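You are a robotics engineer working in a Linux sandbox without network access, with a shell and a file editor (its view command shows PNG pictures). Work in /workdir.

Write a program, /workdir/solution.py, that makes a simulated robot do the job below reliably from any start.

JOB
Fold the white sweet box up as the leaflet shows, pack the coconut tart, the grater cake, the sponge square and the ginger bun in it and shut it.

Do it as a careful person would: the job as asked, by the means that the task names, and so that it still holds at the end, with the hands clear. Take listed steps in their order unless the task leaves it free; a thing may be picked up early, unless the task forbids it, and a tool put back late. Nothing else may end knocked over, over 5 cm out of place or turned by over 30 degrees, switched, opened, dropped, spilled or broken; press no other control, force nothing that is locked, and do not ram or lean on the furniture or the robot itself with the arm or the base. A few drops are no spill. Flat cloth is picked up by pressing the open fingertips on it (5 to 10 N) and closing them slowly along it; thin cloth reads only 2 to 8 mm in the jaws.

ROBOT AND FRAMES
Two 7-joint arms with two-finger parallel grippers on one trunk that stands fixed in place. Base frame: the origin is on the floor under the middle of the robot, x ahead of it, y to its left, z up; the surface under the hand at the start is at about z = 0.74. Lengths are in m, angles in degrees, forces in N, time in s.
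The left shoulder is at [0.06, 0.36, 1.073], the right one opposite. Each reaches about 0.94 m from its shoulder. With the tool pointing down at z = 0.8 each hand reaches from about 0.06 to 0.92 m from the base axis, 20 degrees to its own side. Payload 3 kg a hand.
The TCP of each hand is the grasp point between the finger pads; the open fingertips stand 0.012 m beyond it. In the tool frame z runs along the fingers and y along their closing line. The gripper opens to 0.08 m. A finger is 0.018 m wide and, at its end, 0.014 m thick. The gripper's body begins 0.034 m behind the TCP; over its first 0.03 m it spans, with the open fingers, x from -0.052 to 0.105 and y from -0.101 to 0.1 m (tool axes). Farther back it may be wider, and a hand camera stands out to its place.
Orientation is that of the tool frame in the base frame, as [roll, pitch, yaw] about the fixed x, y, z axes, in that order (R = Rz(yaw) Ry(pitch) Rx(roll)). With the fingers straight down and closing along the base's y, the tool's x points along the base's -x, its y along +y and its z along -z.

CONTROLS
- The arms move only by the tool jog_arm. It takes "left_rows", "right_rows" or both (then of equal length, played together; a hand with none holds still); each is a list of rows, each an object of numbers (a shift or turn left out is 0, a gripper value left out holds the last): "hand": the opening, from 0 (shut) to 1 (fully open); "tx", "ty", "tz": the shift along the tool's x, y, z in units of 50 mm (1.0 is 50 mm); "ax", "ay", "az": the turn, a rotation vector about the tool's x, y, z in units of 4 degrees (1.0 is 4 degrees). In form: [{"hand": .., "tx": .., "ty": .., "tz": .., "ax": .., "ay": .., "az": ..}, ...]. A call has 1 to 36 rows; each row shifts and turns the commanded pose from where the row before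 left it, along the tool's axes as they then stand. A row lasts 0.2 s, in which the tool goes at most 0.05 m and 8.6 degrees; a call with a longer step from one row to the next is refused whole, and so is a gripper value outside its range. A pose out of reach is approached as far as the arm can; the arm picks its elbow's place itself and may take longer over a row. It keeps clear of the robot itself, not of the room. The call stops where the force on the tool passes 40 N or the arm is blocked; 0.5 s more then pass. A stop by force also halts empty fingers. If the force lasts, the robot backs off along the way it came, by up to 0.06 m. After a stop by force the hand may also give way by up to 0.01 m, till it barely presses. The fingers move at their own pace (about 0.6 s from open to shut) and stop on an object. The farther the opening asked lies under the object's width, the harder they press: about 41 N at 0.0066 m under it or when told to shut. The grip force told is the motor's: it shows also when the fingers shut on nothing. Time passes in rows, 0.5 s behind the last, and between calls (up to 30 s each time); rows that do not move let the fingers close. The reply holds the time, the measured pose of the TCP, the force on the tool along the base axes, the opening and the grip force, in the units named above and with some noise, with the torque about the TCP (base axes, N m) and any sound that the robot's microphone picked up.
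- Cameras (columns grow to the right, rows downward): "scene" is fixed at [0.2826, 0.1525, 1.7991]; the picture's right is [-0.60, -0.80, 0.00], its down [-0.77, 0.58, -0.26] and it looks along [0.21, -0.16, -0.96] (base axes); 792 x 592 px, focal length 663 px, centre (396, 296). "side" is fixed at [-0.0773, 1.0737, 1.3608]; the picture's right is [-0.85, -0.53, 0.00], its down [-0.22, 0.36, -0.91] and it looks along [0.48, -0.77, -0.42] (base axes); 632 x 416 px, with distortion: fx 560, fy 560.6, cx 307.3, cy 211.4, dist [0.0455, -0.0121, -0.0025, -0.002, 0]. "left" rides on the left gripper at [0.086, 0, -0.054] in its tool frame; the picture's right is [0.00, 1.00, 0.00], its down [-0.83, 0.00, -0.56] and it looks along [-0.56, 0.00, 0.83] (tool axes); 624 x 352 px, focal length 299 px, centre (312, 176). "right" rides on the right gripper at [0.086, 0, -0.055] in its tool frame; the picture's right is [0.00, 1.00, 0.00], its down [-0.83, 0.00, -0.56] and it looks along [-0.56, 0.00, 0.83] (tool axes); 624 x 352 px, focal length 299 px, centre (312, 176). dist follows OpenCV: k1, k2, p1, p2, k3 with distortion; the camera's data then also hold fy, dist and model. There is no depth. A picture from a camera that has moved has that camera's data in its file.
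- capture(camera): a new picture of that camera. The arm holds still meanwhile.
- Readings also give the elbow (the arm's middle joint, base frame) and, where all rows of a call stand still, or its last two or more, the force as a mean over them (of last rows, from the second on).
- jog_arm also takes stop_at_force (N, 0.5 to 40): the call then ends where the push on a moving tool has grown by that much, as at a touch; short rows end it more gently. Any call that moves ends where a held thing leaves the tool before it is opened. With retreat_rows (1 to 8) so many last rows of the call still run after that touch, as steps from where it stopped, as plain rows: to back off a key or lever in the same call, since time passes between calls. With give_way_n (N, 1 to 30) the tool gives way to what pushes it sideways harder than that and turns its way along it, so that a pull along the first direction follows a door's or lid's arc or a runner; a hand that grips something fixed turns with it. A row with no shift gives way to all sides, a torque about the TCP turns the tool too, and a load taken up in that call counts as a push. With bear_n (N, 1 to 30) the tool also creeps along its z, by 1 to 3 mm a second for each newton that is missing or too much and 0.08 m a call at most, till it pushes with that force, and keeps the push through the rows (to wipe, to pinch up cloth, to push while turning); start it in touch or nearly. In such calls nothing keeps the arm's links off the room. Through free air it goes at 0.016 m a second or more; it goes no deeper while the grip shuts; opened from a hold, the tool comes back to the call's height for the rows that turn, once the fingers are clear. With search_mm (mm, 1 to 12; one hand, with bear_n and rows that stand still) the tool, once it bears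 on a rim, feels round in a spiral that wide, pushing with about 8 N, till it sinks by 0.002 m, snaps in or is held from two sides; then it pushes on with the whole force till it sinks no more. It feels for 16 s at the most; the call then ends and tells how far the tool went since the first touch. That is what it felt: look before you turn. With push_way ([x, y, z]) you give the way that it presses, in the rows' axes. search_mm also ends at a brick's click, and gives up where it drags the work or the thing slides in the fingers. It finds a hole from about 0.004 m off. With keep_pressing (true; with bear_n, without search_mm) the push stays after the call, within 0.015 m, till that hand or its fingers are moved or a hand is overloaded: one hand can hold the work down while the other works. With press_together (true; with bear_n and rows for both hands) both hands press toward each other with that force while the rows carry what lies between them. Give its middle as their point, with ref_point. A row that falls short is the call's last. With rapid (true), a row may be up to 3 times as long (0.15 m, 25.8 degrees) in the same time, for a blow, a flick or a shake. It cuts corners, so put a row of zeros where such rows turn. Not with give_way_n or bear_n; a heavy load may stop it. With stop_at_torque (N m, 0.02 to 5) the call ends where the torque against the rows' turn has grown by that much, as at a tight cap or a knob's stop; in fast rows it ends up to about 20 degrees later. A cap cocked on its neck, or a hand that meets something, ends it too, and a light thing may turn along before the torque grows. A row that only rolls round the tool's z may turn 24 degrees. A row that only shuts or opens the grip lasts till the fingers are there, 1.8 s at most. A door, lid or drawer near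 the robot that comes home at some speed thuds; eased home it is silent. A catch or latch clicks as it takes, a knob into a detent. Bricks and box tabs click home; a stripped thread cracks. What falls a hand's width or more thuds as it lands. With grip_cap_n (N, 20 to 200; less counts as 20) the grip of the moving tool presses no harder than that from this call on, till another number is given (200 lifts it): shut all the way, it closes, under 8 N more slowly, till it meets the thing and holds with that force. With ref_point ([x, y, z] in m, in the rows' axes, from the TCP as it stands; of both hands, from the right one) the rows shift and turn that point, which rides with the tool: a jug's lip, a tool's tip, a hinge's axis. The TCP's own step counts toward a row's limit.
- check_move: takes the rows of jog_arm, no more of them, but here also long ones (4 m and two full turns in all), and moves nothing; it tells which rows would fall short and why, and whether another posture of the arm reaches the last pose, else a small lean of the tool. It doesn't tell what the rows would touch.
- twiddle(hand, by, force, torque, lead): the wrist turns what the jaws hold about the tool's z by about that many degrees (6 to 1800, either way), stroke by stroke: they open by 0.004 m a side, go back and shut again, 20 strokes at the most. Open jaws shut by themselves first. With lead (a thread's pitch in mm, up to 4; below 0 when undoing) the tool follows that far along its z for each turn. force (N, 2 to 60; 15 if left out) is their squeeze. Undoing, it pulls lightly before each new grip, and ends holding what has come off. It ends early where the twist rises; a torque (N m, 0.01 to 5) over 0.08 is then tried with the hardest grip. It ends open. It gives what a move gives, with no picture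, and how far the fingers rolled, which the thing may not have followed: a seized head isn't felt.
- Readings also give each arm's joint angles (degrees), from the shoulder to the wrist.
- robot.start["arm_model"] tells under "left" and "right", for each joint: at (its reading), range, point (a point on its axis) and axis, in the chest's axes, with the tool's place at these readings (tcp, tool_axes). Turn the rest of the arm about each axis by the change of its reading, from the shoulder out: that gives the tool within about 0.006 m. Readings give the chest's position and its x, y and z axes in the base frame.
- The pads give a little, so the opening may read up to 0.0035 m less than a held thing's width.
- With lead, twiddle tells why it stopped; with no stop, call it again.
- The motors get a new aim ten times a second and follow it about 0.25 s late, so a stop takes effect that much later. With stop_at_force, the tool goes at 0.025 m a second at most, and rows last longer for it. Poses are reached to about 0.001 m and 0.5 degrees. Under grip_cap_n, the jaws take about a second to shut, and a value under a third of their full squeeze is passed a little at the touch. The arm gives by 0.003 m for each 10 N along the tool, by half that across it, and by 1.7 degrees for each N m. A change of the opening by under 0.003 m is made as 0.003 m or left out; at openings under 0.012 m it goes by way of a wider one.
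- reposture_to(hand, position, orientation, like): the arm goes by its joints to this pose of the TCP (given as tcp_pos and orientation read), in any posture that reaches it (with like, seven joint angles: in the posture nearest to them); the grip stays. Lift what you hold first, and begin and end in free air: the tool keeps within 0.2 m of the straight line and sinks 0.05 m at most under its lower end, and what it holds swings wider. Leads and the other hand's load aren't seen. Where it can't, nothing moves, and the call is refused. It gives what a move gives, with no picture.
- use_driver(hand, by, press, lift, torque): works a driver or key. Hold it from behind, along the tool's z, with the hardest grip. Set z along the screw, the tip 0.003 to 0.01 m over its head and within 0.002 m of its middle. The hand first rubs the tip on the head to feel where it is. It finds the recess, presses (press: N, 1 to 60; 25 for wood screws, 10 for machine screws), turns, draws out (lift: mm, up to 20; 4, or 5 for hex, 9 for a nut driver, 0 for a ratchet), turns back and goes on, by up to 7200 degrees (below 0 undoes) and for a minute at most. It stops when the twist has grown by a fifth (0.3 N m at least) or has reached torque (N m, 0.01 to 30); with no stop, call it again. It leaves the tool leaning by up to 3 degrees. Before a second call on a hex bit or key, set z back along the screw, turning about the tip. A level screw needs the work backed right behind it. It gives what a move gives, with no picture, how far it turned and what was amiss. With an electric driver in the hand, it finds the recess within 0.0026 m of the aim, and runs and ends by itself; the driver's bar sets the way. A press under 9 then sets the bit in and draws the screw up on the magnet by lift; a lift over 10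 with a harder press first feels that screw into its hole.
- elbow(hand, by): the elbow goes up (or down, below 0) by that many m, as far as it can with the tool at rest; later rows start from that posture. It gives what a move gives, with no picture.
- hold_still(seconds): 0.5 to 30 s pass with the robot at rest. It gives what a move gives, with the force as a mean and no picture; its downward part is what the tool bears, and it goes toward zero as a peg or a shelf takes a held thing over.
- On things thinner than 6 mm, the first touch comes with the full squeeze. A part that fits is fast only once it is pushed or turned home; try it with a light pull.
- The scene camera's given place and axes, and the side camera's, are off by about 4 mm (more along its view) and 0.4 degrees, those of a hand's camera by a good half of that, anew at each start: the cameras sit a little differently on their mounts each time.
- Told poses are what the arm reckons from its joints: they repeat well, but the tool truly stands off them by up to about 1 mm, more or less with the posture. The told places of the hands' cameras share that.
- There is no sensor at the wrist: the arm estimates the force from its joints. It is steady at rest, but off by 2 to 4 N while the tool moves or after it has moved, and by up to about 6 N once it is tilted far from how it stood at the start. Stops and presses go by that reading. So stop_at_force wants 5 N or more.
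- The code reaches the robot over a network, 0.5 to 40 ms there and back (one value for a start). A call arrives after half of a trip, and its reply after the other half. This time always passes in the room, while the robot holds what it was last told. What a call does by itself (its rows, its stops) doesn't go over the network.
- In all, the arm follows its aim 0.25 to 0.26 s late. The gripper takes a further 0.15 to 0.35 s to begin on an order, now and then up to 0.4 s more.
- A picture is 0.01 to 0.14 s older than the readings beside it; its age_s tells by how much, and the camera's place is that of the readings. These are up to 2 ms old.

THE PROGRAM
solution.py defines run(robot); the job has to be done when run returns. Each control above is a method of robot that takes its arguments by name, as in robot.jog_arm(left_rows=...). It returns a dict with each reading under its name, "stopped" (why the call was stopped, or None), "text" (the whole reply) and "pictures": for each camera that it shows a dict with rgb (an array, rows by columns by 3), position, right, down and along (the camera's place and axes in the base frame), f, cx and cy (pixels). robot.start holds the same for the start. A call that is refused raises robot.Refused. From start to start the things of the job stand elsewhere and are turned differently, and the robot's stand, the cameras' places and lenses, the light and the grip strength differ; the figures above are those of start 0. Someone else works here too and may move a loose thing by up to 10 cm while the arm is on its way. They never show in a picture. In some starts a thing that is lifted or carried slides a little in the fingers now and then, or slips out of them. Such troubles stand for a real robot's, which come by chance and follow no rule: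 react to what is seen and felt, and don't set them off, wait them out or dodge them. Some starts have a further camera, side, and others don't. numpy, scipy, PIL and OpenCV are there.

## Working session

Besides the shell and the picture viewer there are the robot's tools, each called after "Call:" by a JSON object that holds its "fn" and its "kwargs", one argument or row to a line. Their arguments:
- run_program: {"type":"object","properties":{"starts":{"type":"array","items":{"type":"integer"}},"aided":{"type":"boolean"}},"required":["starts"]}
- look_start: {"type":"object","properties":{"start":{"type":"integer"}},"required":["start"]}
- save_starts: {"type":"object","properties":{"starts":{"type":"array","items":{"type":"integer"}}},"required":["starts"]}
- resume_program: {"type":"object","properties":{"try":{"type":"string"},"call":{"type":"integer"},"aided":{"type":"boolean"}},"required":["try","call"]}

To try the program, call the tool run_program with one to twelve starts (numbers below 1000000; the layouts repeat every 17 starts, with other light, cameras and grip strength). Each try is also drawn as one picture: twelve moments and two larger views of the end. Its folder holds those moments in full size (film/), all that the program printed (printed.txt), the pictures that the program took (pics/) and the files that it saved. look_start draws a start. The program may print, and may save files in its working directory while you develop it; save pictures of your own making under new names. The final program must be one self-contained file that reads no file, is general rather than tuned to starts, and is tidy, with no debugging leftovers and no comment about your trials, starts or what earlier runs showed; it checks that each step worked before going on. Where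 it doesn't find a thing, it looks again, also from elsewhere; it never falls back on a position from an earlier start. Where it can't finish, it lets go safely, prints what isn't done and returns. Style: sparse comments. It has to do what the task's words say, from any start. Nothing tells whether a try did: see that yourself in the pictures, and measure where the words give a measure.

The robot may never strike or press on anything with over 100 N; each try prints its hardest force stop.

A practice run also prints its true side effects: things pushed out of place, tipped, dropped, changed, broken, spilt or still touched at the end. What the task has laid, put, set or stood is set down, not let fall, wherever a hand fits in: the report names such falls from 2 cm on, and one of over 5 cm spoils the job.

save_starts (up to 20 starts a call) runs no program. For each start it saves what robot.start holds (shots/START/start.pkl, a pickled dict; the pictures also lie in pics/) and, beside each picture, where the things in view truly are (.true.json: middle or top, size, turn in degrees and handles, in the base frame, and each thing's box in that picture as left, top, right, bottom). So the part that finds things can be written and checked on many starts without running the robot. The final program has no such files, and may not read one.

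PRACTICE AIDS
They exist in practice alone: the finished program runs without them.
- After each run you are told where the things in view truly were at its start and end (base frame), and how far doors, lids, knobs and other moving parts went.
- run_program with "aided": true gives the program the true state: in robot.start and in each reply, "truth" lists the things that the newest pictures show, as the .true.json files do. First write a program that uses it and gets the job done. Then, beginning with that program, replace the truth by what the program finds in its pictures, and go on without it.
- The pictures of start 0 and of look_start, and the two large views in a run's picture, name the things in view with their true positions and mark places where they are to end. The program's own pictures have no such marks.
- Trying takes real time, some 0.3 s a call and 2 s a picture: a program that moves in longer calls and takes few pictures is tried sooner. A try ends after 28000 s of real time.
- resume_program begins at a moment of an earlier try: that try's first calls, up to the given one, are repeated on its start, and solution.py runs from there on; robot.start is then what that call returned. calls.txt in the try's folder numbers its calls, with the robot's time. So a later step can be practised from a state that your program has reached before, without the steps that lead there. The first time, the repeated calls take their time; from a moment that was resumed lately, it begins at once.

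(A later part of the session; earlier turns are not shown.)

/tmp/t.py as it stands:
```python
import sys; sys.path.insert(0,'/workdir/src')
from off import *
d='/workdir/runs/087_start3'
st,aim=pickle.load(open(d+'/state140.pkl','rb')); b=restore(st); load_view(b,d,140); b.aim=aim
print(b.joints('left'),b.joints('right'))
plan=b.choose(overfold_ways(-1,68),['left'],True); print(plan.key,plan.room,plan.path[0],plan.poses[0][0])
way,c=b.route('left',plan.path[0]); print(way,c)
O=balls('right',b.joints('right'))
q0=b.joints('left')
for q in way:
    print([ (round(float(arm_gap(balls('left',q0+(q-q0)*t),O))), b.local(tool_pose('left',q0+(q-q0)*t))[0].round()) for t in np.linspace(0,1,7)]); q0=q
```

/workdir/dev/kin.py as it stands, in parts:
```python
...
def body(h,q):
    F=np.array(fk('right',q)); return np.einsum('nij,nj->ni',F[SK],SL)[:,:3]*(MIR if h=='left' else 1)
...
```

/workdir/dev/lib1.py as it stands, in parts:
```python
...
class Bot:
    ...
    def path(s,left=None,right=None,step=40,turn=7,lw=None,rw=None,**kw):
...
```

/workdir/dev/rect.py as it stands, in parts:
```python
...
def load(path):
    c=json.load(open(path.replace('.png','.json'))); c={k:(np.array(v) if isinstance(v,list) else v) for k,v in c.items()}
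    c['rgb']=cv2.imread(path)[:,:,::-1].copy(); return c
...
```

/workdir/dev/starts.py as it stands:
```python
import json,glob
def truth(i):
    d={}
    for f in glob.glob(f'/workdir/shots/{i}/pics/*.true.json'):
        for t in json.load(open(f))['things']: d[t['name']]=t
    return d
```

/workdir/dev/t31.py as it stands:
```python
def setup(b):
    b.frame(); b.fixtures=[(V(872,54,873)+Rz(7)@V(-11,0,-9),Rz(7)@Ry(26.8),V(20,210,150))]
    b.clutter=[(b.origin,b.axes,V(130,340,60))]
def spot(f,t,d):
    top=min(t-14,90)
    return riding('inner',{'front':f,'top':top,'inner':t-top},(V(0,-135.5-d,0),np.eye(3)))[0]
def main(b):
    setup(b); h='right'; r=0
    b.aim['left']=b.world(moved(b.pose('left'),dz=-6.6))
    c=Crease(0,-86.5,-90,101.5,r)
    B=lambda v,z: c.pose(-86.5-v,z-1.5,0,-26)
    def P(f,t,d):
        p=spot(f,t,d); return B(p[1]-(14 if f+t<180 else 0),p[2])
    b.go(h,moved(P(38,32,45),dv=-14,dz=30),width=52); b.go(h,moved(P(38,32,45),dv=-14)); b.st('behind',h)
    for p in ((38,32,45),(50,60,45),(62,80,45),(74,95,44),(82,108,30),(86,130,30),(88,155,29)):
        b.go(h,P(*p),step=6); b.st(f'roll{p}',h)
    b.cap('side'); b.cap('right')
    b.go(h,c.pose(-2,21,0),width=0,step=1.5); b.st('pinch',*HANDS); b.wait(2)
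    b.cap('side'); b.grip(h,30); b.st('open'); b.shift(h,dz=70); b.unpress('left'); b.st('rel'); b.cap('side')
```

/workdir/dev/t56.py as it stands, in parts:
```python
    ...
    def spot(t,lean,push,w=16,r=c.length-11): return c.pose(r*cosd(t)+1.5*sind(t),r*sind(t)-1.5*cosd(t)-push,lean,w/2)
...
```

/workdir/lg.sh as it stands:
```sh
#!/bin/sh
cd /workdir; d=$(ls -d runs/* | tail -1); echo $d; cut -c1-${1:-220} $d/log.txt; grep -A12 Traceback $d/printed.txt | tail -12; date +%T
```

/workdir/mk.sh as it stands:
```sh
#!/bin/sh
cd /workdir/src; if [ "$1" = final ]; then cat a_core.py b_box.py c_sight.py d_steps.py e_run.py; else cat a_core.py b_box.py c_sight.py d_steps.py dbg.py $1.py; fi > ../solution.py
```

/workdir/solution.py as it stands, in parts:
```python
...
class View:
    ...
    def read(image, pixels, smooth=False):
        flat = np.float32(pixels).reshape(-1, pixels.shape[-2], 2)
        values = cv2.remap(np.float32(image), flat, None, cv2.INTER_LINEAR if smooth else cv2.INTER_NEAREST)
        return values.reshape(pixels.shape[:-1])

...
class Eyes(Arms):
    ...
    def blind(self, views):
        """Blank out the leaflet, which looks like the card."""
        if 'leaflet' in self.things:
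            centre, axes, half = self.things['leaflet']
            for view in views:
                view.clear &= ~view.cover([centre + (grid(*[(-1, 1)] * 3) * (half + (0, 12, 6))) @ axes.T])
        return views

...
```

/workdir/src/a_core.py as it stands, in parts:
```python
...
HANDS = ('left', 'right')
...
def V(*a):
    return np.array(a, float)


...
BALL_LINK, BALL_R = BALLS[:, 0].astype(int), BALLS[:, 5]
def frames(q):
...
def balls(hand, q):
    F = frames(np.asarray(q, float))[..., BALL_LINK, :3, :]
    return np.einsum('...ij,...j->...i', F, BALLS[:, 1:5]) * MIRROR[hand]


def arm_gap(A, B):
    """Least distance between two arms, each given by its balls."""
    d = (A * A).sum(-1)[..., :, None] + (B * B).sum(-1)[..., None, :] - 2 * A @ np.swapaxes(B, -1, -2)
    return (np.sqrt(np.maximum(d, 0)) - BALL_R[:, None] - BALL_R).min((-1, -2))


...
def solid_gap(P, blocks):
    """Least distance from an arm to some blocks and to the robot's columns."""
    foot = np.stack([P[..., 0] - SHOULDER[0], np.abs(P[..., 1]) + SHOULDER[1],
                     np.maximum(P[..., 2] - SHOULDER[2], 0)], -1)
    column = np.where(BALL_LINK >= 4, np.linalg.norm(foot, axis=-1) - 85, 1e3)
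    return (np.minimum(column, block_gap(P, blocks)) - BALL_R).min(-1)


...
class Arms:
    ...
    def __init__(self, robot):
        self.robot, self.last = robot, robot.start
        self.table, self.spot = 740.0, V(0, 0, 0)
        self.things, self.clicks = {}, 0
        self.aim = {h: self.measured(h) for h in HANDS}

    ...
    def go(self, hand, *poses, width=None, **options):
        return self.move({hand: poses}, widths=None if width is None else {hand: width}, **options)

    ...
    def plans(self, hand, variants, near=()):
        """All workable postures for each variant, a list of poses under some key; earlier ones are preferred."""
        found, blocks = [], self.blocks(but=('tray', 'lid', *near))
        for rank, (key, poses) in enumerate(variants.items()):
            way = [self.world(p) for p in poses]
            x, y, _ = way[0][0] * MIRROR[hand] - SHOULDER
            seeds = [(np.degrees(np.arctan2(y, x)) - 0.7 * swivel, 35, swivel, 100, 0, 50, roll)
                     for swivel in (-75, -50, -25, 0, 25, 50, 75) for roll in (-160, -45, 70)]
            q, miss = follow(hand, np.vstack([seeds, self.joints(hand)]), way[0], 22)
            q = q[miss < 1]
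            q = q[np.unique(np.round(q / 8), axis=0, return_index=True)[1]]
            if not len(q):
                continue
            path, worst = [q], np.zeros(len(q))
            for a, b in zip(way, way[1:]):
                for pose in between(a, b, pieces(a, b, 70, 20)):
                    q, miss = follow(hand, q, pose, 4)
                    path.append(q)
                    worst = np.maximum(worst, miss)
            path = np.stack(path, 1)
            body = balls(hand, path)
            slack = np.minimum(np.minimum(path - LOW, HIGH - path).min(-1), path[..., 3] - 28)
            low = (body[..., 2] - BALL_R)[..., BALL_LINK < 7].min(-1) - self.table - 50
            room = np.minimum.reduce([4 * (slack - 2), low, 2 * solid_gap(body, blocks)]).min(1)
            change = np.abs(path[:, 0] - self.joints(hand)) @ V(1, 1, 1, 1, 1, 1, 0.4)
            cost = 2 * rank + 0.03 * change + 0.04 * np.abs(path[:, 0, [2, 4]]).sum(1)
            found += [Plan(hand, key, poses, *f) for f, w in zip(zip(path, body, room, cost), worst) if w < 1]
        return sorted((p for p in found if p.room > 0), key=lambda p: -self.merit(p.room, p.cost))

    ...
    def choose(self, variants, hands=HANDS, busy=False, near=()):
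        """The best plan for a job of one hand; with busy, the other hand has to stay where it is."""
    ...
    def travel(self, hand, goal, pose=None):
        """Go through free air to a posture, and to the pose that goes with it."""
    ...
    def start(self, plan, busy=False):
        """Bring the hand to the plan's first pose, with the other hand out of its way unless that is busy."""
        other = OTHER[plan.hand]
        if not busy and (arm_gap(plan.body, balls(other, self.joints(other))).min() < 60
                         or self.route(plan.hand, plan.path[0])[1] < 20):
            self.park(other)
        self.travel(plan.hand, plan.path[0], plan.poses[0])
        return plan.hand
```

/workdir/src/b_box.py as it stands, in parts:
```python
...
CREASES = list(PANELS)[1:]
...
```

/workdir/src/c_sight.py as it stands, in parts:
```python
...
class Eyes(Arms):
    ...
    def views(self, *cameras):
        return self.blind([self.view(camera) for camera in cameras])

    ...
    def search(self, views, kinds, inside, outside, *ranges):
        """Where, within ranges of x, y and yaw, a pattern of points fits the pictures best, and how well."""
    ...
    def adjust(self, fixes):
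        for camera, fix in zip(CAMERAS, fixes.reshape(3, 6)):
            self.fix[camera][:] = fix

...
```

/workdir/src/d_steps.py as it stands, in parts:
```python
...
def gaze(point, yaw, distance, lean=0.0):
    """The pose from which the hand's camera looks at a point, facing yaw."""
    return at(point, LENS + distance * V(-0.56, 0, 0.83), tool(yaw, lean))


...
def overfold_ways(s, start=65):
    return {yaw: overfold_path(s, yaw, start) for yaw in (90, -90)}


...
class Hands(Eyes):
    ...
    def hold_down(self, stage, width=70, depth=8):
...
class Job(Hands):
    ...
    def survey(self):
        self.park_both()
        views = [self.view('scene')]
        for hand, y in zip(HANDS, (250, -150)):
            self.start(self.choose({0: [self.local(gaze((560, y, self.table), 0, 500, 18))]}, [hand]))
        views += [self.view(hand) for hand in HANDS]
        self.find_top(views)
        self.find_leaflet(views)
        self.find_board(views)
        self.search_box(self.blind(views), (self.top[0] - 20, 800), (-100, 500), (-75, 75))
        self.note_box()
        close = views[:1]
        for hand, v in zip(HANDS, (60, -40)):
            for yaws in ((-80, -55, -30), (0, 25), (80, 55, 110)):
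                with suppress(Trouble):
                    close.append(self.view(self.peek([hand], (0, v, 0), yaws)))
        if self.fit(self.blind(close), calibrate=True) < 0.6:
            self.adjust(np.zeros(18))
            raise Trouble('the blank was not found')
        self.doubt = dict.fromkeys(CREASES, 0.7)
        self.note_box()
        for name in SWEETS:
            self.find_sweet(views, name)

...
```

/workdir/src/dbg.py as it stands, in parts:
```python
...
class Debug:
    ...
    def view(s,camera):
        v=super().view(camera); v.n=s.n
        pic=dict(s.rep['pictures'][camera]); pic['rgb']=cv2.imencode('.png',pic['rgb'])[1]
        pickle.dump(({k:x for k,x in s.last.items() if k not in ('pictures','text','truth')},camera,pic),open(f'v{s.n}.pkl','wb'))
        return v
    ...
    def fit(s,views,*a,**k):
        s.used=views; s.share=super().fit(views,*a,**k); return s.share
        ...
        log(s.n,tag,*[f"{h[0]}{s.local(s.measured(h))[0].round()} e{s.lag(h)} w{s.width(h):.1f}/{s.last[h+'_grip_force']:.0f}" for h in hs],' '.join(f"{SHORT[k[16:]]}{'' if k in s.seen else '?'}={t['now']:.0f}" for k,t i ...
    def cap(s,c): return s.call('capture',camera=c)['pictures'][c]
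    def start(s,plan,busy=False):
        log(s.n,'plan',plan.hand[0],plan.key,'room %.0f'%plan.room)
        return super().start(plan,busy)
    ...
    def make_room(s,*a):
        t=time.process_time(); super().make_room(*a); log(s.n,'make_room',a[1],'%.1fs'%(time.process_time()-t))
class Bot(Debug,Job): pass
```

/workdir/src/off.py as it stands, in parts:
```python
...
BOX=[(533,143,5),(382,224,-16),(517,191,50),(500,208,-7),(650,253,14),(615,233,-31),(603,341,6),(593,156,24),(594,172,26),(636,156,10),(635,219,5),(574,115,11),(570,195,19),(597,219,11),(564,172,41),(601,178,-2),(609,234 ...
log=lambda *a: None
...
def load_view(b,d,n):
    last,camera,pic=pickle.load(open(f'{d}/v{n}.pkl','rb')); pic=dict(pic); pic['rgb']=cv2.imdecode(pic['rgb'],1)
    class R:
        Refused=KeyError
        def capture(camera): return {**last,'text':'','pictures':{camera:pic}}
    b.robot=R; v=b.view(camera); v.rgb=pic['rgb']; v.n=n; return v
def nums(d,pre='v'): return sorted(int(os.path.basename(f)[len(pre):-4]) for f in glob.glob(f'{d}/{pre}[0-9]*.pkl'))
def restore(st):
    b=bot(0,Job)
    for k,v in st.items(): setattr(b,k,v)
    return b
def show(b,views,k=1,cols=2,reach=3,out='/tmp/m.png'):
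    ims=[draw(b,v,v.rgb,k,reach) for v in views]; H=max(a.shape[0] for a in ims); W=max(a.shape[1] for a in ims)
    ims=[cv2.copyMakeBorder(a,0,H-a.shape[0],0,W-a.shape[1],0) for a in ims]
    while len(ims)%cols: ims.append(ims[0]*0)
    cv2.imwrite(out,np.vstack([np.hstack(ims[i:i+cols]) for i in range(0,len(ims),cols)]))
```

```bash
cd /workdir && grep -B3 "found no way" runs/065_start3/log.txt | cut -c1-250; cat >> /tmp/t.py <<'EOF'
for p in b.plans('left',overfold_ways(-1,68)):
    B=p.body[0]; A=BALL_LINK>=5; C=BALL_LINK<=2
    self_gap=(np.linalg.norm(B[A][:,None]-B[C],axis=-1)-BALL_R[A][:,None]-BALL_R[C]).min()
    print(p.key,round(p.room),round(p.cost),round(arm_gap(p.body,O).min()),p.path[0],round(self_gap),round(solid_gap(p.body,[]).min()))
EOF
python /tmp/t.py | tail -n +6; grep -n "def \|^[A-Z]" dev/t31.py | head -30
```

```text
33 flat l[ 40.2 234.9  18.2] e[ 0.5 -0.1  2. ] F[2.  2.6 6.3] w16.5/0 WT=80 IW=101 BW?=-3 FW=90 LB?=82 RB?=82 LF=90 RF=90 LS=89 RS=89 FL=8 RW=172 box[-1.1  0.9  2. ] -5 t0
35 rel l[ 48.  235.6 126.7] e[-0.9  0.6  0.9] F[ 1.1  0.5 -0.1] w16.5/0 WT=80 IW=101 BW?=-3 FW=90 LB?=82 RB?=82 LF=90 RF=90 LID=4 LS=89 RS=89 FL=8 RW=100 box[-0.1  1.   2. ] -6 t0
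35 plan left 180 room 20/99 [-138.   50.  102.  167.  -96.   36.  -52.]
35 REFUSED reposture_to was refused: it found no way there; nothing moved
TROUBLE reposture_to was refused: it found no way there; nothing moved
-90 32 18 85 [-87.3  40.7  94.  164.  -68.7  44.3 -26.4] 80 59
90 34 20 -11 [133.8  45.2 -92.9 163.6  71.7  48.2  60.1] 78 123
-90 8 6 53 [ 20.7  -9.1   3.3 170.    1.6  19.1 -73.4] 123 100
-90 8 6 59 [ 10.6  -9.4  15.1 169.9   7.4  19.3 -77.4] 115 99
90 8 6 46 [ 12.2  -9.3  13.1 170.    6.4  19.2 103.3] 117 99
90 9 7 46 [  3.5  -9.7  23.4 169.8  11.6  19.5  99.8] 106 99
90 8 7 46 [ 27.4  -9.2  -4.5 170.   -2.2  19.1 109.1] 122 97
-90 8 7 44 [ 32.4  -9.3 -10.3 170.   -5.   19.2 -69. ] 119 95
-90 8 7 43 [ 35.2  -9.3 -13.6 169.9  -6.7  19.3 -67.9] 115 93
90 8 8 42 [ 37.5  -9.4 -16.3 169.9  -8.   19.3 113.1] 113 92
-90 9 9 39 [ 44.5  -9.8 -24.6 169.8 -12.2  19.6 -64.1] 105 89
1:def setup(b):
4:def spot(f,t,d):
7:def main(b):
12:    def P(f,t,d):
```

```bash
cd /workdir && cat > /tmp/t2.py <<'EOF'
import sys,re; sys.path.insert(0,'/workdir/src')
from off import *
Q=set()
for f in glob.glob('/workdir/runs/*/log.txt'):
    for l in open(f):
        m=re.search(r'plan (left|right).*\[([-\d. ]+)\]\s*$',l)
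        if m and len(m.group(2).split())==7: Q.add(tuple(map(float,m.group(2).split())))
Q.add((-87.3,40.7,94,164,-68.7,44.3,-26.4)); Q.add((-70.4,15.3,87.1,147.3,-15.4,48.2,-65.3))
R=[]
for q in Q:
    B=balls('right',V(*q)); A=BALL_LINK>=4; C=BALL_LINK<=1
    g=(np.linalg.norm(B[A][:,None]-B[C],axis=-1)-BALL_R[A][:,None]-BALL_R[C]).min()
    R.append((round(solid_gap(B,[])),round(g),q,frames(V(*q))[3,:3,3].round(),frames(V(*q))[5,:3,3].round()))
for r in sorted(R,key=lambda r:r[0])[:14]: print(r)
print(len(R)); print(sorted(abs(q[2]) for q in Q)[-20:])
EOF
python /tmp/t2.py
```

```text
(35, -10, (-138.0, 50.0, 102.0, 167.0, -96.0, 36.0, -52.0), array([ -58., -575., 1289.]), array([ 270., -499., 1087.]))
(59, 16, (-87.3, 40.7, 94, 164, -68.7, 44.3, -26.4), array([ 152., -558., 1316.]), array([ 325., -313., 1062.]))
(109, 68, (-108.0, 37.0, 82.0, 153.0, -103.0, 26.0, -36.0), array([  76., -575., 1318.]), array([ 358., -502., 1054.]))
(113, 149, (65.0, 32.0, -1.0, 92.0, -14.0, 45.0, 54.0), array([ 162., -145., 1297.]), array([ 322.,  182., 1151.]))
(114, 146, (19.0, 56.0, 56.0, 101.0, -77.0, 63.0, -155.0), array([ 310., -202., 1211.]), array([ 326.,  148., 1034.]))
(116, 147, (66.0, 31.0, -2.0, 99.0, -20.0, 33.0, 48.0), array([ 158., -148., 1301.]), array([ 311.,  163., 1118.]))
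(120, 148, (64.0, 33.0, -1.0, 96.0, -15.0, 42.0, 54.0), array([ 167., -144., 1293.]), array([ 327.,  168., 1116.]))
(126, 144, (69.0, 39.0, -5.0, 104.0, -28.0, 35.0, 5.0), array([ 161., -117., 1267.]), array([ 299.,  147., 1011.]))
(136, 85, (101.0, 25.0, -82.0, 161.0, 72.0, 24.0, 36.0), array([ 113., -203., 1355.]), array([ 332., -279., 1038.]))
(138, 137, (97.0, 41.0, -36.0, 115.0, -1.0, 15.0, 59.0), array([  77.,  -98., 1268.]), array([279., 104., 998.]))
(158, 140, (91.0, 42.0, -34.0, 112.0, 0.0, 14.0, 55.0), array([ 102.,  -97., 1262.]), array([315., 100., 997.]))
(174, 99, (-45.0, 1.0, 33.0, 151.0, -1.0, 29.0, 73.0), array([ 145., -381., 1388.]), array([ 394., -431., 1088.]))
(174, 99, (-18.0, 0.0, 6.0, 151.0, -0.0, 29.0, 72.0), array([ 141., -377., 1389.]), array([ 393., -431., 1093.]))
(177, 131, (79.0, 33.0, -20.0, 123.0, -3.0, 3.0, 29.0), array([ 133., -133., 1296.]), array([297.,  53., 991.]))
89
[41.0, 45.0, 45.0, 47.0, 50.0, 51.0, 53.0, 54.0, 54.0, 56.0, 57.0, 63.0, 63.0, 68.0, 79.0, 82.0, 82.0, 87.1, 94, 102.0]
```

View /workdir/runs/087_start3/film.png

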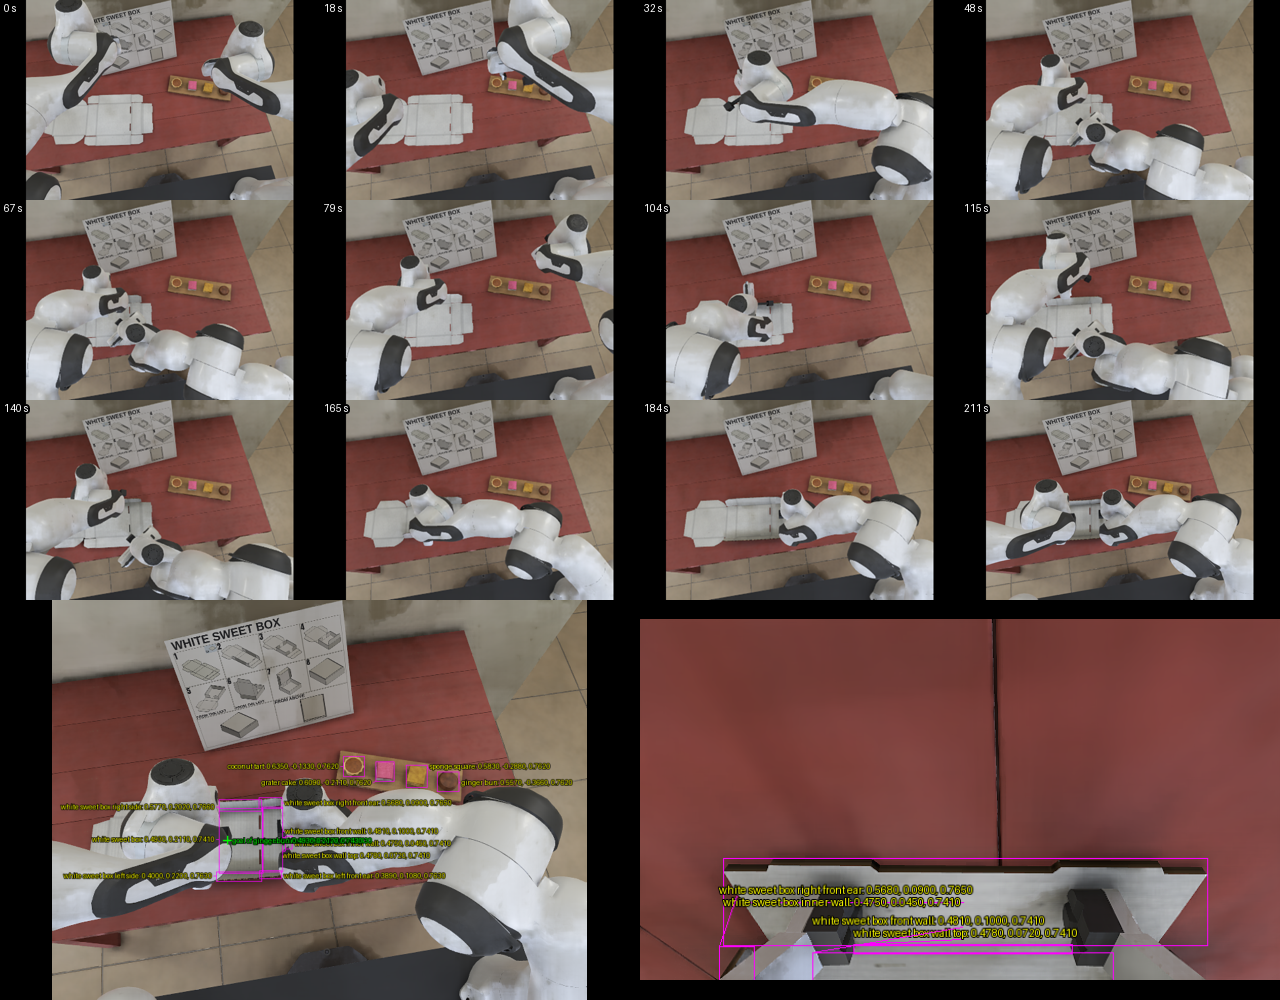

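```bash
cd /workdir && python - <<'EOF'
p='/workdir/src/a_core.py'; s=open(p).read()
s=s.replace("np.linalg.norm(foot, axis=-1) - 85, 1e3)","np.linalg.norm(foot, axis=-1) - 145, 1e3)")
s=s.replace("self.things, self.clicks = {}, 0","self.things, self.clicks = {}, 0\n        self.barred = {h: [] for h in HANDS}")
s=s.replace('''            q = q[miss < 1]
''','''            q = q[miss < 1]
            for posture in self.barred[hand]:
                q = q[np.abs(q - posture).max(1) > 15]
''')
s=s.replace('''        self.travel(plan.hand, plan.path[0], plan.poses[0])
        return plan.hand''','''        try:
            self.travel(plan.hand, plan.path[0], plan.poses[0])
        except Trouble:
            self.barred[plan.hand].append(plan.path[0])
            raise
        return plan.hand''')
open(p,'w').write(s)
p='/workdir/src/d_steps.py'; s=open(p).read()
old=s[s.index("        for hand, v in zip(HANDS, (60, -40)):"):s.index("        if self.fit(self.blind(close)")]
new='''        for hand, v in zip(HANDS, (140, -140)):
            for yaws in ((-80, -55, -30), (0, 25), (80, 55, 110)):
                with suppress(Trouble):
                    plan = self.choose({(yaw, lean): [gaze((80, v, 0), yaw, d, lean) for d in (330, 150)]
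                                        for yaw in yaws for lean in (0, 20, -12)}, [hand])
                    close.append(self.view(self.start(plan)))
                    self.go(hand, plan.poses[1])
                    close.append(self.view(hand))
                    self.go(hand, plan.poses[0])
'''
s=s.replace(old,new)
s=s.replace("calibrate=True) < 0.6","calibrate=True) < 0.7")
open(p,'w').write(s)
p='/workdir/src/dbg.py'; s=open(p).read()
s=s.replace("    def cap(s,c)","""    def hold_down(s,*a,**k):
        if not s.holder: super().hold_down(*a,**k)
    def cap(s,c)""")
s=s.replace("        t=time.process_time(); super().make_room(*a)","        if s.holder: return\n        t=time.process_time(); super().make_room(*a)")
open(p,'w').write(s)
EOF
./mk.sh t_all; echo CHEAT=True >> solution.py
```

```text
(no output)
```

Call:
{"fn": "run_program", "kwargs": {
  "starts": [3],
  "aided": true
}}

```text
start 3: the program ran to its end; ended at 450 s after 318 calls; force stops 0; side effects: sweet box front is still touched; sweet box inner is still touched; picture: runs/088_start3/film.png
truly, at the start (base frame, m): white sweet box middle [0.5, 0.208, 0.741], turned -7.0 degrees; coconut tart middle [0.635, -0.133, 0.762], turned 162.0 degrees; white sweet box inside top [0.501, 0.21, 0.743], turned -7.0 degrees; grater cake middle [0.609, -0.211, 0.762], turned 166.0 degrees; sponge square middle [0.583, -0.288, 0.762], turned 157.0 degrees; ginger bun middle [0.557, -0.366, 0.762], turned 162.0 degrees; cooling board middle [0.596, -0.249, 0.746], turned 162.0 degrees; white sweet box right side middle [0.606, 0.195, 0.741], turned to 0.0 degrees (shut 90.0, open 0.0); white sweet box right back ear middle [0.62, 0.304, 0.741], turned to 0.0 degrees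 (shut 90.0, open 0.0); white sweet box right front ear middle [0.592, 0.083, 0.741], turned to -0.0 degrees (shut 90.0, open 0.0); leaflet middle [0.872, 0.054, 0.873], turned -83.0 degrees; white sweet box back wall middle [0.514, 0.318, 0.741], turned to -0.0 degrees (shut 90.0, open 0.0); white sweet box front wall middle [0.486, 0.098, 0.741], turned to -0.0 degrees (shut 90.0, open 0.0); white sweet box wall top middle [0.483, 0.07, 0.741], turned to -0.0 degrees (shut 90.0, open 0.0); white sweet box right lid wing middle [0.623, 0.415, 0.741], turned to 0.0 degrees (shut 90.0, open 0.0); white sweet box inner wall middle [0.48, 0.043, 0.741], turned to 0.0 degrees (shut 90.0, open 0.0)
truly, at the end (base frame, m): white sweet box middle [0.529, 0.197, 0.742], turned 5.0 degrees; coconut tart middle [0.635, -0.133, 0.762], turned 162.0 degrees; white sweet box inside top [0.528, 0.198, 0.743], turned 5.0 degrees; grater cake middle [0.609, -0.211, 0.762], turned 166.0 degrees; sponge square middle [0.583, -0.288, 0.762], turned 157.0 degrees; ginger bun middle [0.557, -0.366, 0.762], turned 162.0 degrees; white sweet box wall top middle [0.535, 0.114, 0.791], turned to 80.8 degrees (shut 90.0, open 0.0); white sweet box inner wall middle [0.535, 0.117, 0.767], turned to 99.6 degrees (shut 90.0, open 0.0); white sweet box front wall middle [0.535, 0.11, 0.766], turned to 89.6 degrees (shut 90.0, open 0.0); white sweet box right front ear middle [0.588, 0.118, 0.767], turned to 89.6 degrees (shut 90.0, open 0.0); white sweet box left front ear middle [0.483, 0.109, 0.767], turned to 89.6 degrees (shut 90.0, open 0.0); white sweet box back wall middle [0.52, 0.308, 0.742], turned to -0.1 degrees (shut 90.0, open 0.0); white sweet box left back ear middle [0.468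, 0.277, 0.767], turned to 87.4 degrees (shut 90.0, open 0.0); white sweet box right back ear middle [0.576, 0.285, 0.767], turned to 87.1 degrees (shut 90.0, open 0.0); white sweet box lid middle [0.512, 0.413, 0.741], turned to 0.1 degrees (shut 90.0, open 0.0); white sweet box right side middle [0.61, 0.203, 0.766], turned to 88.8 degrees (shut 90.0, open 0.0)
truly, parts that move: white sweet box right side turns from 90 (shut) to 0 (open) degrees: 0 at the start, 0 to 145.6 on the way, 88.8 at the end; white sweet box right back ear turns from 90 (shut) to 0 (open) degrees: 0 at the start, -20.8 to 154.1 on the way, 87.1 at the end; white sweet box right front ear turns from 90 (shut) to 0 (open) degrees: -0 at the start, -20.5 to 107.6 on the way, 89.6 at the end; white sweet box back wall turns from 90 (shut) to 0 (open) degrees: -0 at the start, -1 to 4.1 on the way, -0.1 at the end; white sweet box front wall turns from 90 (shut) to 0 (open) degrees: -0 at the start, -0.4 to 90.2 on the way, 89.6 at the end; white sweet box wall top turns from 90 (shut) to 0 (open) degrees: -0 at the start, -0.1 to 97.6 on the way, 80.8 at the end; white sweet box right lid wing turns from 90 (shut) to 0 (open) degrees: 0 at the start, 0 to 0.7 on the way, 0.6 at the end; white sweet box inner wall turns from 90 (shut) to 0 (open) degrees: 0 at the start, 0 to 108.5 on the way, 99.6 at the end
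fold_lid_parts: no posture reaches the work
Not done: fold_lid_parts, bend_lid, pack coconut tart, pack grater cake, pack sponge square, pack ginger bun, fold_lid_in, shut_lid
```

```bash
cd /workdir && ./lg.sh
```

```text
runs/088_start3
0 == survey t=0
3 plan l 0 room 221
4 plan r 0 room 221
5 repost right [  7.3  -4.5  15.1 110.8   8.1  90.4  21.2] [ 15.3  -4.4   7.6 110.7   7.5  90.3  21.7]
7 plan l (-80, 0) room 106
12 plan l (0, 0) room 102
17 plan l (80, 0) room 106
22 plan r (-80, 20) room 56
28 plan r (0, 0) room 107
33 plan r (80, 0) room 106
38 == fold_side 1 t=59
38 plan r (-45, -45, 225, 25, 180) room 29
41 look rs d0 sh0.98 [500. 206.  -7.] err[-0.3 -1.7 -0.2]  0.4s
44 hold r[-48. -49.  18.] e[ 0.2 -0.2  8.9] w70.0/0  box[1.  1.8 1. ] 0 t0
44 plan l 0 room 29
47 look lr d1 sh0.95 [500. 207.  -7.] err[-0.9 -1.2  0.2]  0.3s
50 squeeze l[98. 27. 14.] e[4.5 2.3 1.7] w61.1/5  box[-1.5  3.   1. ] 0 t0
52 stroke l[80. 25. 48.] e[-0.3  0.2 -0.3] w60.1/0  box[-1.5  3.   1. ] 0 t0
56 look lr d3 sh0.95 [498. 208.  -6.] err[-0.8 -1.5  0.4] RS=0(0)~0.7 0.6s
59 squeeze l[99. 27. 14.] e[5.2 1.5 1.5] w61.4/5  box[-0.5  2.5  1. ] 0 t0
61 stroke l[81. 25. 48.] e[-0.2  0.1 -0.3] w60.1/0 RS=8 box[-0.5  2.5  1. ] 0 t0
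65 look lr d2 sh0.95 [497. 209.  -6.] err[-1.  -1.7  0.2] RS=7(8)~0.7 0.7s
68 squeeze l[98. 26. 15.] e[4.7 1.3 2. ] w61.4/5 RS=9 box[-0.3  2.7  1. ] -0 t0
70 stroke l[82. 26. 47.] e[ 0.9  0.6 -1.6] w60.4/2 RS=53 box[-0.3  2.7  1. ] -0 t0
74 look lr d2 sh0.75 [496. 208.  -6.] err[-1.  -4.5  0.3] RS=27(26)~3.7 0.6s
  CHEAT spot
76 plan l (180, 110) room 49
83 look ls d4 sh0.97 [496. 208.  -6.] err[-1.  -1.2  0.2]  0.4s
87 shut l[120.   1.  31.] e[0.5 0.6 4. ] w7.9/44 RS=32 box[-1.1  1.1  1. ] -0 t0
89 flip l[100.   1.  48.] e[-0.2  0.5  0. ] w2.3/44 RS=64 box[-4.1  0.8  2. ] -0 t0
91 bent l[64.  0. 51.] e[-0.2  0.   0.9] w2.0/44 RS=108 box[-0.1  0.2  2. ] 1 t0
97 look ls d3 sh0.96 [493. 207.  -6.] err[-0.7 -0.8  0.2] RS=64(61)~0.9 0.6s
97 == fold_side -1 t=146
97 make_room tilt 0.1s
97 plan r (-104, -45, 225, 25, 180) room 41
101 look rs d1 sh0.97 [493. 207.  -6.] err[-0.7 -1.3  0.1]  0.3s
104 hold r[-107.  -49.   17.] e[ 0.6 -0.3  7.5] w0.0/30 RS=61 box[0.5 1.4 2. ] -0 t0
104 plan l 180 room 64
107 look lr d2 sh0.95 [493. 209.  -6.] err[-0.9 -0.5  0.2]  0.2s
111 seize l[104.  22.  48.] e[ 0.2 -0.2  0.6] w2.0/44 RS=65 box[0.8 0.5 2. ] -0 t0
114 tilt l[ 28.  21. 175.] e[ 0.6 -1.5  0.7] w2.3/44 r[-107.  -49.   19.] e[0.  0.8 9.1] w0.0/30 RS=48 RB=3 BW=4 LS=42 LF=2 box[-25.4   0.9  65. ] -1 t46
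126 look slr d2 sh0.97 [491. 207.  -6.] err[ 0.3 -1.9 -0.1] RS=65(61) LS=21(21)~0.7 0.9s
126 make_room near flip 0.3s
126 plan r (0, 110) room 49
130 look rs d1 sh0.97 [490. 207.  -6.] err[-0.7 -2.3  0.2]  0.4s
134 shut r[-119.    0.   27.] e[1.1 0.5 5.2] w10.2/44 RS=61 LS=29 box[1.5 2.5 1. ] -0 t0
136 flip r[-100.    0.   48.] e[0.4 0.3 0.1] w2.0/44 RS=60 LS=65 box[2.5 2.6 2. ] -0 t1
138 bent r[-64.   1.  50.] e[ 0.3  0.6 -0.2] w2.0/44 RS=60 LS=108 box[1.4 3.5 2. ] -0 t0
144 look rs d1 sh0.98 [490. 207.  -6.] err[-1.5 -2.2  0.2] LS=63(61)~1.1 0.6s
144 == fold_back_corners t=211
144 carry [489.5 206.8  -5.9] [528. 200.   4.]
144 plan l 180 room 34
147 look ls d2 sh0.82 [491. 208.  -6.] err[-0.2 -1.   0. ]  0.3s
151 seize l[104.  40.  44.] e[ 0.5  0.  -0.1] w2.0/44 RS=62 LS=61 box[-0.9  0.9  2. ] 0 t0
157 look ls d2 sh0.94 [526. 200.   4.] err[ 0.3 -0.7  0.3]  0.4s
157 make_room back 7.1s
157 plan r (0, -174, -90, 5, 180) room 36
161 look rs d1 sh0.97 [526. 199.   4.] err[-0.3 -1.8  0.3]  0.4s
164 hold r[   1. -174.   16.] e[1.  0.7 6.8] w70.6/1 RS=61 LS=61 box[1.4 1.7 2. ] -0 t0
164 == overfold_side 1 t=241
164 plan l -90 room 41
167 look lr d1 sh0.89 [526. 199.   4.] err[-0.8 -2.2  0. ]  0.3s
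171 over l[62. 10. 36.] e[1.6 0.5 5.8] w0.0/34 RS=146 RB=-21 RF=-20 LS=61 box[0.1 3.2 1. ] 0 t0
175 look lr d1 sh0.90 [525. 199.   4.] err[-0.9 -2.7  0.3] RS=84(83)~15.0 0.4s
175 == overfold_side -1 t=259
175 plan l -90 room 38
178 look lr d0 sh0.92 [525. 200.   4.] err[-0.7 -2.3  0.3]  0.3s
182 over l[-59.  10.  35.] e[ 0.7 -0.1  4.6] w0.0/35 RS=83 RB=-6 RF=-6 LS=147 LB=-24 LF=-24 box[2.8 2.  1. ] -0 t0
186 look lr d3 sh0.94 [528. 200.   4.] err[-0.4 -2.1 -0.1] LS=84(84)~12.0 0.5s
186 == fold_ear 1 1 t=275
186 plan l 90 room 43
189 look lr d0 sh0.91 [527. 200.   4.] err[-0.7 -2.2 -0.2]  0.3s
193 seize l[ 91. 132.  42.] e[-0.4 -0.6  0.2] w2.3/44 RS=86 RB=-8 RF=-6 LS?=84 LB?=-8 LF=-8 box[0.8 2.1 2. ] 0 t0
195 ear l[66. 40. 44.] e[0.  2.4 1. ] w2.3/44 RS=84 RB=154 RF=-6 LS=84 LB=-8 LF=-8 box[ 2.6 -1.   2. ] 0 t0
201 look lr d3 sh0.94 [528. 197.   5.] err[-0.4 -1.6 -0. ] RB=86(88)~2.0 0.5s
201 == fold_ear -1 1 t=296
201 plan l -90 room 36
206 look lr d1 sh0.93 [528. 198.   5.] err[ 0.3 -1.1 -0.1]  0.3s
210 seize l[-94. 133.  41.] e[ 0.1 -0.2  0.3] w2.3/44 RS?=83 RB?=88 RF=-6 LS=84 LB=-10 LF=-8 box[-0.2  1.1  2. ] 0 t0
212 ear l[-65.  40.  45.] e[1.4 2.3 1.2] w2.3/44 RS=83 RB=88 RF=-6 LS=84 LB=155 LF=-8 box[-0.2  1.1  2. ] 0 t0
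218 look lr d1 sh0.94 [528. 197.   5.] err[-0.2 -1.6 -0. ] LB=86(88)~2.1 0.5s
220 == fold_front t=324
220 make_room front 0.4s
220 plan l (0, 126, 90, 18, 180) room 47
224 look ls d1 sh0.98 [528. 198.   5.] err[-0.4 -1.   0.1]  0.4s
227 hold l[  0. 130.  17.] e[0.4 0.4 6.7] w69.6/0 RS?=83 RB=88 RF=-6 LS?=84 LB=88 LF=-8 box[0.5 1.  1. ] 0 t0
227 == fold_ear 1 -1 t=332
227 plan r -90 room 70
230 look rl d1 sh0.90 [528. 196.   5.] err[-0.2 -2.5  0. ]  0.3s
234 seize r[  89. -125.   40.] e[0.1 0.  0.4] w2.6/44 RS=86 RB=88 RF=-6 LS?=84 LB=88 LF?=-8 box[0.4 2.5 2. ] 0 t0
236 ear r[ 43. -68.  44.] e[-1.1  1.9  0.5] w2.6/43 RS=85 RB=88 RF=108 LS?=84 LB=88 LF?=-8 box[0.3 1.5 2. ] 0 t0
242 look rl d1 sh0.92 [528. 196.   5.] err[-0.7 -2.1 -0.1] RF=64(60)~2.5 0.5s
242 == fold_ear -1 -1 t=351
242 plan r 90 room 71
245 look rl d0 sh0.90 [528. 196.   5.] err[-0.8 -1.9 -0.3]  0.3s
249 seize r[ -92. -125.   40.] e[-0.1  0.2  0.3] w2.6/44 RS?=83 RB=88 RF?=60 LS=85 LB=88 LF=-10 box[0.9 1.9 2. ] 0 t0
251 ear r[-43. -67.  44.] e[1.  2.6 1.1] w2.6/44 RS?=83 RB=88 RF=60 LS=85 LB=88 LF=108 box[-0.1  1.9  2. ] -1 t0
257 look rl d1 sh0.91 [527. 196.   4.] err[-0.5 -2.1  0.1] RF=64(60) LF=62(60)~2.3 0.5s
257 == raise_front t=370
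257 plan r 0 room 48
260 look rl d1 sh0.88 [528. 196.   5.] err[-0.1 -2.4  0.3] RF=64(60) 0.3s
263 squeeze r[   1. -156.   14.] e[ 1.  -4.4  1.3] w61.7/6 RS?=83 RB=88 RF=60 LS?=84 LB=88 LF=60 box[0.3 2.4 2. ] -1 t0
265 stroke r[   1. -130.   60.] e[ 1.2 -1.6  1.9] w61.1/3 RS?=83 RB=88 RF=60 WT=44 IW=16 LS?=84 LB=88 LF=60 box[0.5 4.4 1. ] 0 t0
269 look rl d2 sh0.89 [528. 198.   5.] err[ 0.1 -2.1 -0.1] WT=22(20)~2.4 RF=64(60) 0.6s
273 shut r[  -0. -176.   32.] e[-0.2  1.7  6.3] w8.9/44 RS?=83 RB=88 RF=60 WT=22 IW=12 LS?=84 LB=88 LF=60 box[0.1 2.1 2. ] 0 t0
275 flip r[   0. -156.   53.] e[ 0.1 -0.7  0.6] w2.0/44 RS?=83 RB=88 RF=60 FW=2 WT=48 IW=18 LS?=84 LB=88 LF=60 box[0.1 2.1 1. ] 0 t0
277 front up r[  1. -79. 101.] e[ 0.6 -0.7  0.4] w2.0/45 RS?=83 RB=88 RF=83 FW=74 WT=31 IW=7 LS?=84 LB=88 LF=83 box[1.1 2.1 2. ] 0 t0
283 look rl d1 sh0.92 [528. 198.   5.] err[-0.2 -1.6 -0.2] FW=37(38)~2.1 WT=26(25)~4.0 0.7s
283 plan r 0 room 59
286 look rl d1 sh0.94 [528. 198.   5.] err[-0.1 -2.1 -0.3]  0.3s
289 rolled r[  0. -93.  48.] e[0.4 3.6 4.6] w52.5/2 RS?=83 RB=88 RF=90 FW=88 WT=98 IW=44 LS=90 LB=88 LF=90 box[0.2 1.1 1. ] 0 t0
290 hooked r[ -0. -85.  47.] e[-0.1  1.9  3.6] w40.6/1 RS?=83 RB=88 RF=90 FW=88 WT=97 IW=43 LS=90 LB=88 LF=90 box[0.2 1.1 1. ] -1 t0
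291 hooked r[ -1. -80.  46.] e[-0.8  2.4  2.6] w30.0/2 RS?=83 RB=88 RF=90 FW=88 WT=96 IW=44 LS=90 LB=88 LF=90 box[0.2 1.1 1. ] -1 t0
292 hooked r[ -1. -78.  46.] e[-0.7  2.3  2.8] w22.4/2 RS?=83 RB=88 RF=90 FW=88 WT=97 IW=48 LS=90 LB=88 LF=90 box[0.2 1.1 1. ] -1 t0
297 pinched r[  1. -82.  29.] e[0.6 1.3 2.9] w8.9/44 RS=88 RB=87 RF=90 FW=90 WT=73 IW=108 LS?=90 LB=87 LF=90 box[0.2 1.1 2. ] 0 t0
302 look rs d1 sh0.97 [529. 197.   5.] err[ 0.8 -2.1  0.2] WT=80(76) 0.4s
302 == click_tabs t=433
302 plan r 0 room 95
305 look rs d0 sh0.97 [529. 197.   5.] err[ 0.8 -2.1  0.2] WT=80(76) 0.4s
308 jog_arm TEXT ['heard: click, click'] STOP None
309 top r[  1. -82.  64.] e[0.6 1.1 5.5] w0.0/34 RS=89 RB=87 RF=90 FW=90 WT=81 IW=98 LS?=88 LB=87 LF=90 box[-0.6  2.2  1. ] 0 t0
311 == fold_lid_parts t=443
311 make_room lid 0.6s
311 plan r (0, 0) room 43
314 look rs d0 sh0.96 [529. 197.   5.] err[ 1.1 -2.5 -0.1]  0.4s
318 seize r[ -0. -83.  39.] e[-0.   0.  -0.2] w9.2/44 RS=89 RB=87 RF=90 FW=90 WT=81 IW=100 LS?=88 LB=87 LF=90 box[-0.   0.5  2. ] 0 t0
318 == fold_flap t=450
318 TROUBLE no posture reaches the work
318 halt l[ -2. 138.  81.] e[ 0.1 -0.3 -0.3] w69.6/0 r[ -0. -83.  39.] e[-0.   0.  -0.2] w9.2/44 RS=89 RB=87 RF=90 FW=90 WT=81 IW=100 LS?=88 LB=87 LF=90 box[-0.   0.5  2. ] 0 t0
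END t=450 pics 86
10:23:45
```

```bash
cd /workdir && cat > /tmp/cal.py <<'EOF'
import sys; sys.path.insert(0,'/workdir/src')
from off import *
d=sys.argv[1]; i=int(d.split('start')[1])%17
n=nums(d,'state')[1]; st,aim=pickle.load(open(f'{d}/state{n}.pkl','rb'))
b=restore(st); views=b.blind([load_view(b,d,k) for k in nums(d) if k<=n]); close=views[:1]+views[3:]
def cal(vs):
    b.adjust(np.zeros(18)); b.spot=V(*BOX[i]); b.angles=dict.fromkeys(CREASES,0.); b.doubt=dict.fromkeys(CREASES,.3)
    sh=b.fit(vs,calibrate=True); print('%.2f'%sh,b.spot-BOX[i],b.fix['left'].round(2),b.fix['right'].round(2))
np.set_printoptions(precision=2)
cal(close[:1]+close[1::2]); cal(close[:1]+close[2::2]); cal(close[:7]); cal(close[:1]+close[7:]); cal(close)
s0=b.spot.copy()
for v in close:
    b.spot=s0.copy(); sh=b.fit([v]); print(v.camera,v.n,'%.2f'%sh,b.spot-BOX[i],[round(b.spread[k],1) for k in ('x','y','yaw')])
b.spot=s0; show(b,close[1:],1,3)
EOF
python /tmp/cal.py runs/088_start3; python - <<'EOF'
import json
T=json.load(open('/workdir/shots/3/pics/000_scene.true.json')) if 0 else None
import glob; f=glob.glob('/workdir/shots/3/**/*scene*.true.json',recursive=True)[0]; T=json.load(open(f))
for t in (T if isinstance(T,list) else T['things']):
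    if t['name'] in ('white sweet box','white sweet box front wall','white sweet box back wall','white sweet box lid','white sweet box inner wall','white sweet box lid flap'): print(t)
EOF
```

```text
0.99 [-0.03 -1.27 -0.08] [-1.18 -2.86 -0.44 -0.17  0.07 -0.09] [-1.08 -1.61 -0.72  0.1  -0.01 -0.08]
0.98 [ 0.02 -1.46 -0.07] [-0.75 -2.92 -0.85 -0.1   0.05 -0.01] [-0.71 -1.38  0.    0.   -0.08 -0.01]
0.99 [-0.16 -0.04 -0.17] [-0.59 -3.26 -0.64 -0.18 -0.01 -0.  ] [0. 0. 0. 0. 0. 0.]
0.99 [-0.05 -2.1  -0.13] [0. 0. 0. 0. 0. 0.] [-1.05 -0.93 -0.85  0.19 -0.03 -0.09]
0.99 [-0.05 -1.35 -0.07] [-0.81 -3.15 -0.5  -0.19  0.03 -0.1 ] [-0.95 -1.07 -0.63  0.18 -0.03 -0.08]
scene 3 0.98 [ 0.22 -1.78 -0.03] [np.float64(1.5), np.float64(1.5), np.float64(0.1)]
left 9 0.96 [-0.07 -0.54 -0.11] [np.float64(0.6), np.float64(0.7), np.float64(0.1)]
left 11 0.87 [-0.24 -1.09 -0.12] [np.float64(0.7), np.float64(1.0), np.float64(0.3)]
left 14 0.95 [ 0.22 -0.1  -0.03] [np.float64(0.7), np.float64(0.7), np.float64(0.1)]
left 16 0.90 [ 0.37 -0.54 -0.06] [np.float64(0.9), np.float64(0.9), np.float64(0.3)]
left 19 0.96 [ 0.2   0.2  -0.04] [np.float64(0.6), np.float64(0.8), np.float64(0.1)]
left 21 0.92 [ 0.57 -0.05 -0.05] [np.float64(0.8), np.float64(0.9), np.float64(0.2)]
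right 25 0.94 [ 0.23 -2.17 -0.22] [np.float64(0.6), np.float64(0.7), np.float64(0.2)]
right 27 0.85 [ 0.16 -1.57 -0.1 ] [np.float64(0.9), np.float64(0.7), np.float64(0.3)]
right 30 0.94 [-0.16 -1.99 -0.27] [np.float64(0.6), np.float64(0.6), np.float64(0.1)]
right 32 0.88 [-0.18 -1.91 -0.21] [np.float64(1.0), np.float64(0.8), np.float64(0.3)]
right 35 0.95 [-0.16 -1.72 -0.11] [np.float64(0.6), np.float64(0.7), np.float64(0.1)]
right 37 0.89 [-0.42 -2.16  0.04] [np.float64(0.7), np.float64(0.7), np.float64(0.3)]
{'name': 'white sweet box', 'centre': [0.5, 0.208, 0.741], 'size': [0.163, 0.173, 0.003], 'yaw': -7.0, 'tilt': 0, 'foot_top_z': [0.74, 0.743], 'box': [207, 305, 313, 402]}
{'name': 'white sweet box back wall', 'centre': [0.514, 0.318, 0.741], 'moves': 'turns', 'axis': [0.99, -0.13, 0.0], 'pivot': [0.511, 0.294, 0.741], 'now': -0.0, 'shut_open': [90.0, 0.0], 'box': [176, 308, 213, 403]}
{'name': 'white sweet box front wall', 'centre': [0.486, 0.098, 0.741], 'moves': 'turns', 'axis': [-0.99, 0.13, 0.0], 'pivot': [0.49, 0.122, 0.741], 'now': -0.0, 'shut_open': [90.0, 0.0], 'box': [312, 303, 343, 399]}
{'name': 'white sweet box inner wall', 'centre': [0.48, 0.043, 0.741], 'handles': [[0.478, 0.027, 0.741]], 'moves': 'turns', 'axis': [-0.99, 0.13, 0.0], 'pivot': [0.483, 0.067, 0.741], 'now': 0.0, 'shut_open': [90.0, 0.0], 'box': [346, 306, 376, 396]}
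```

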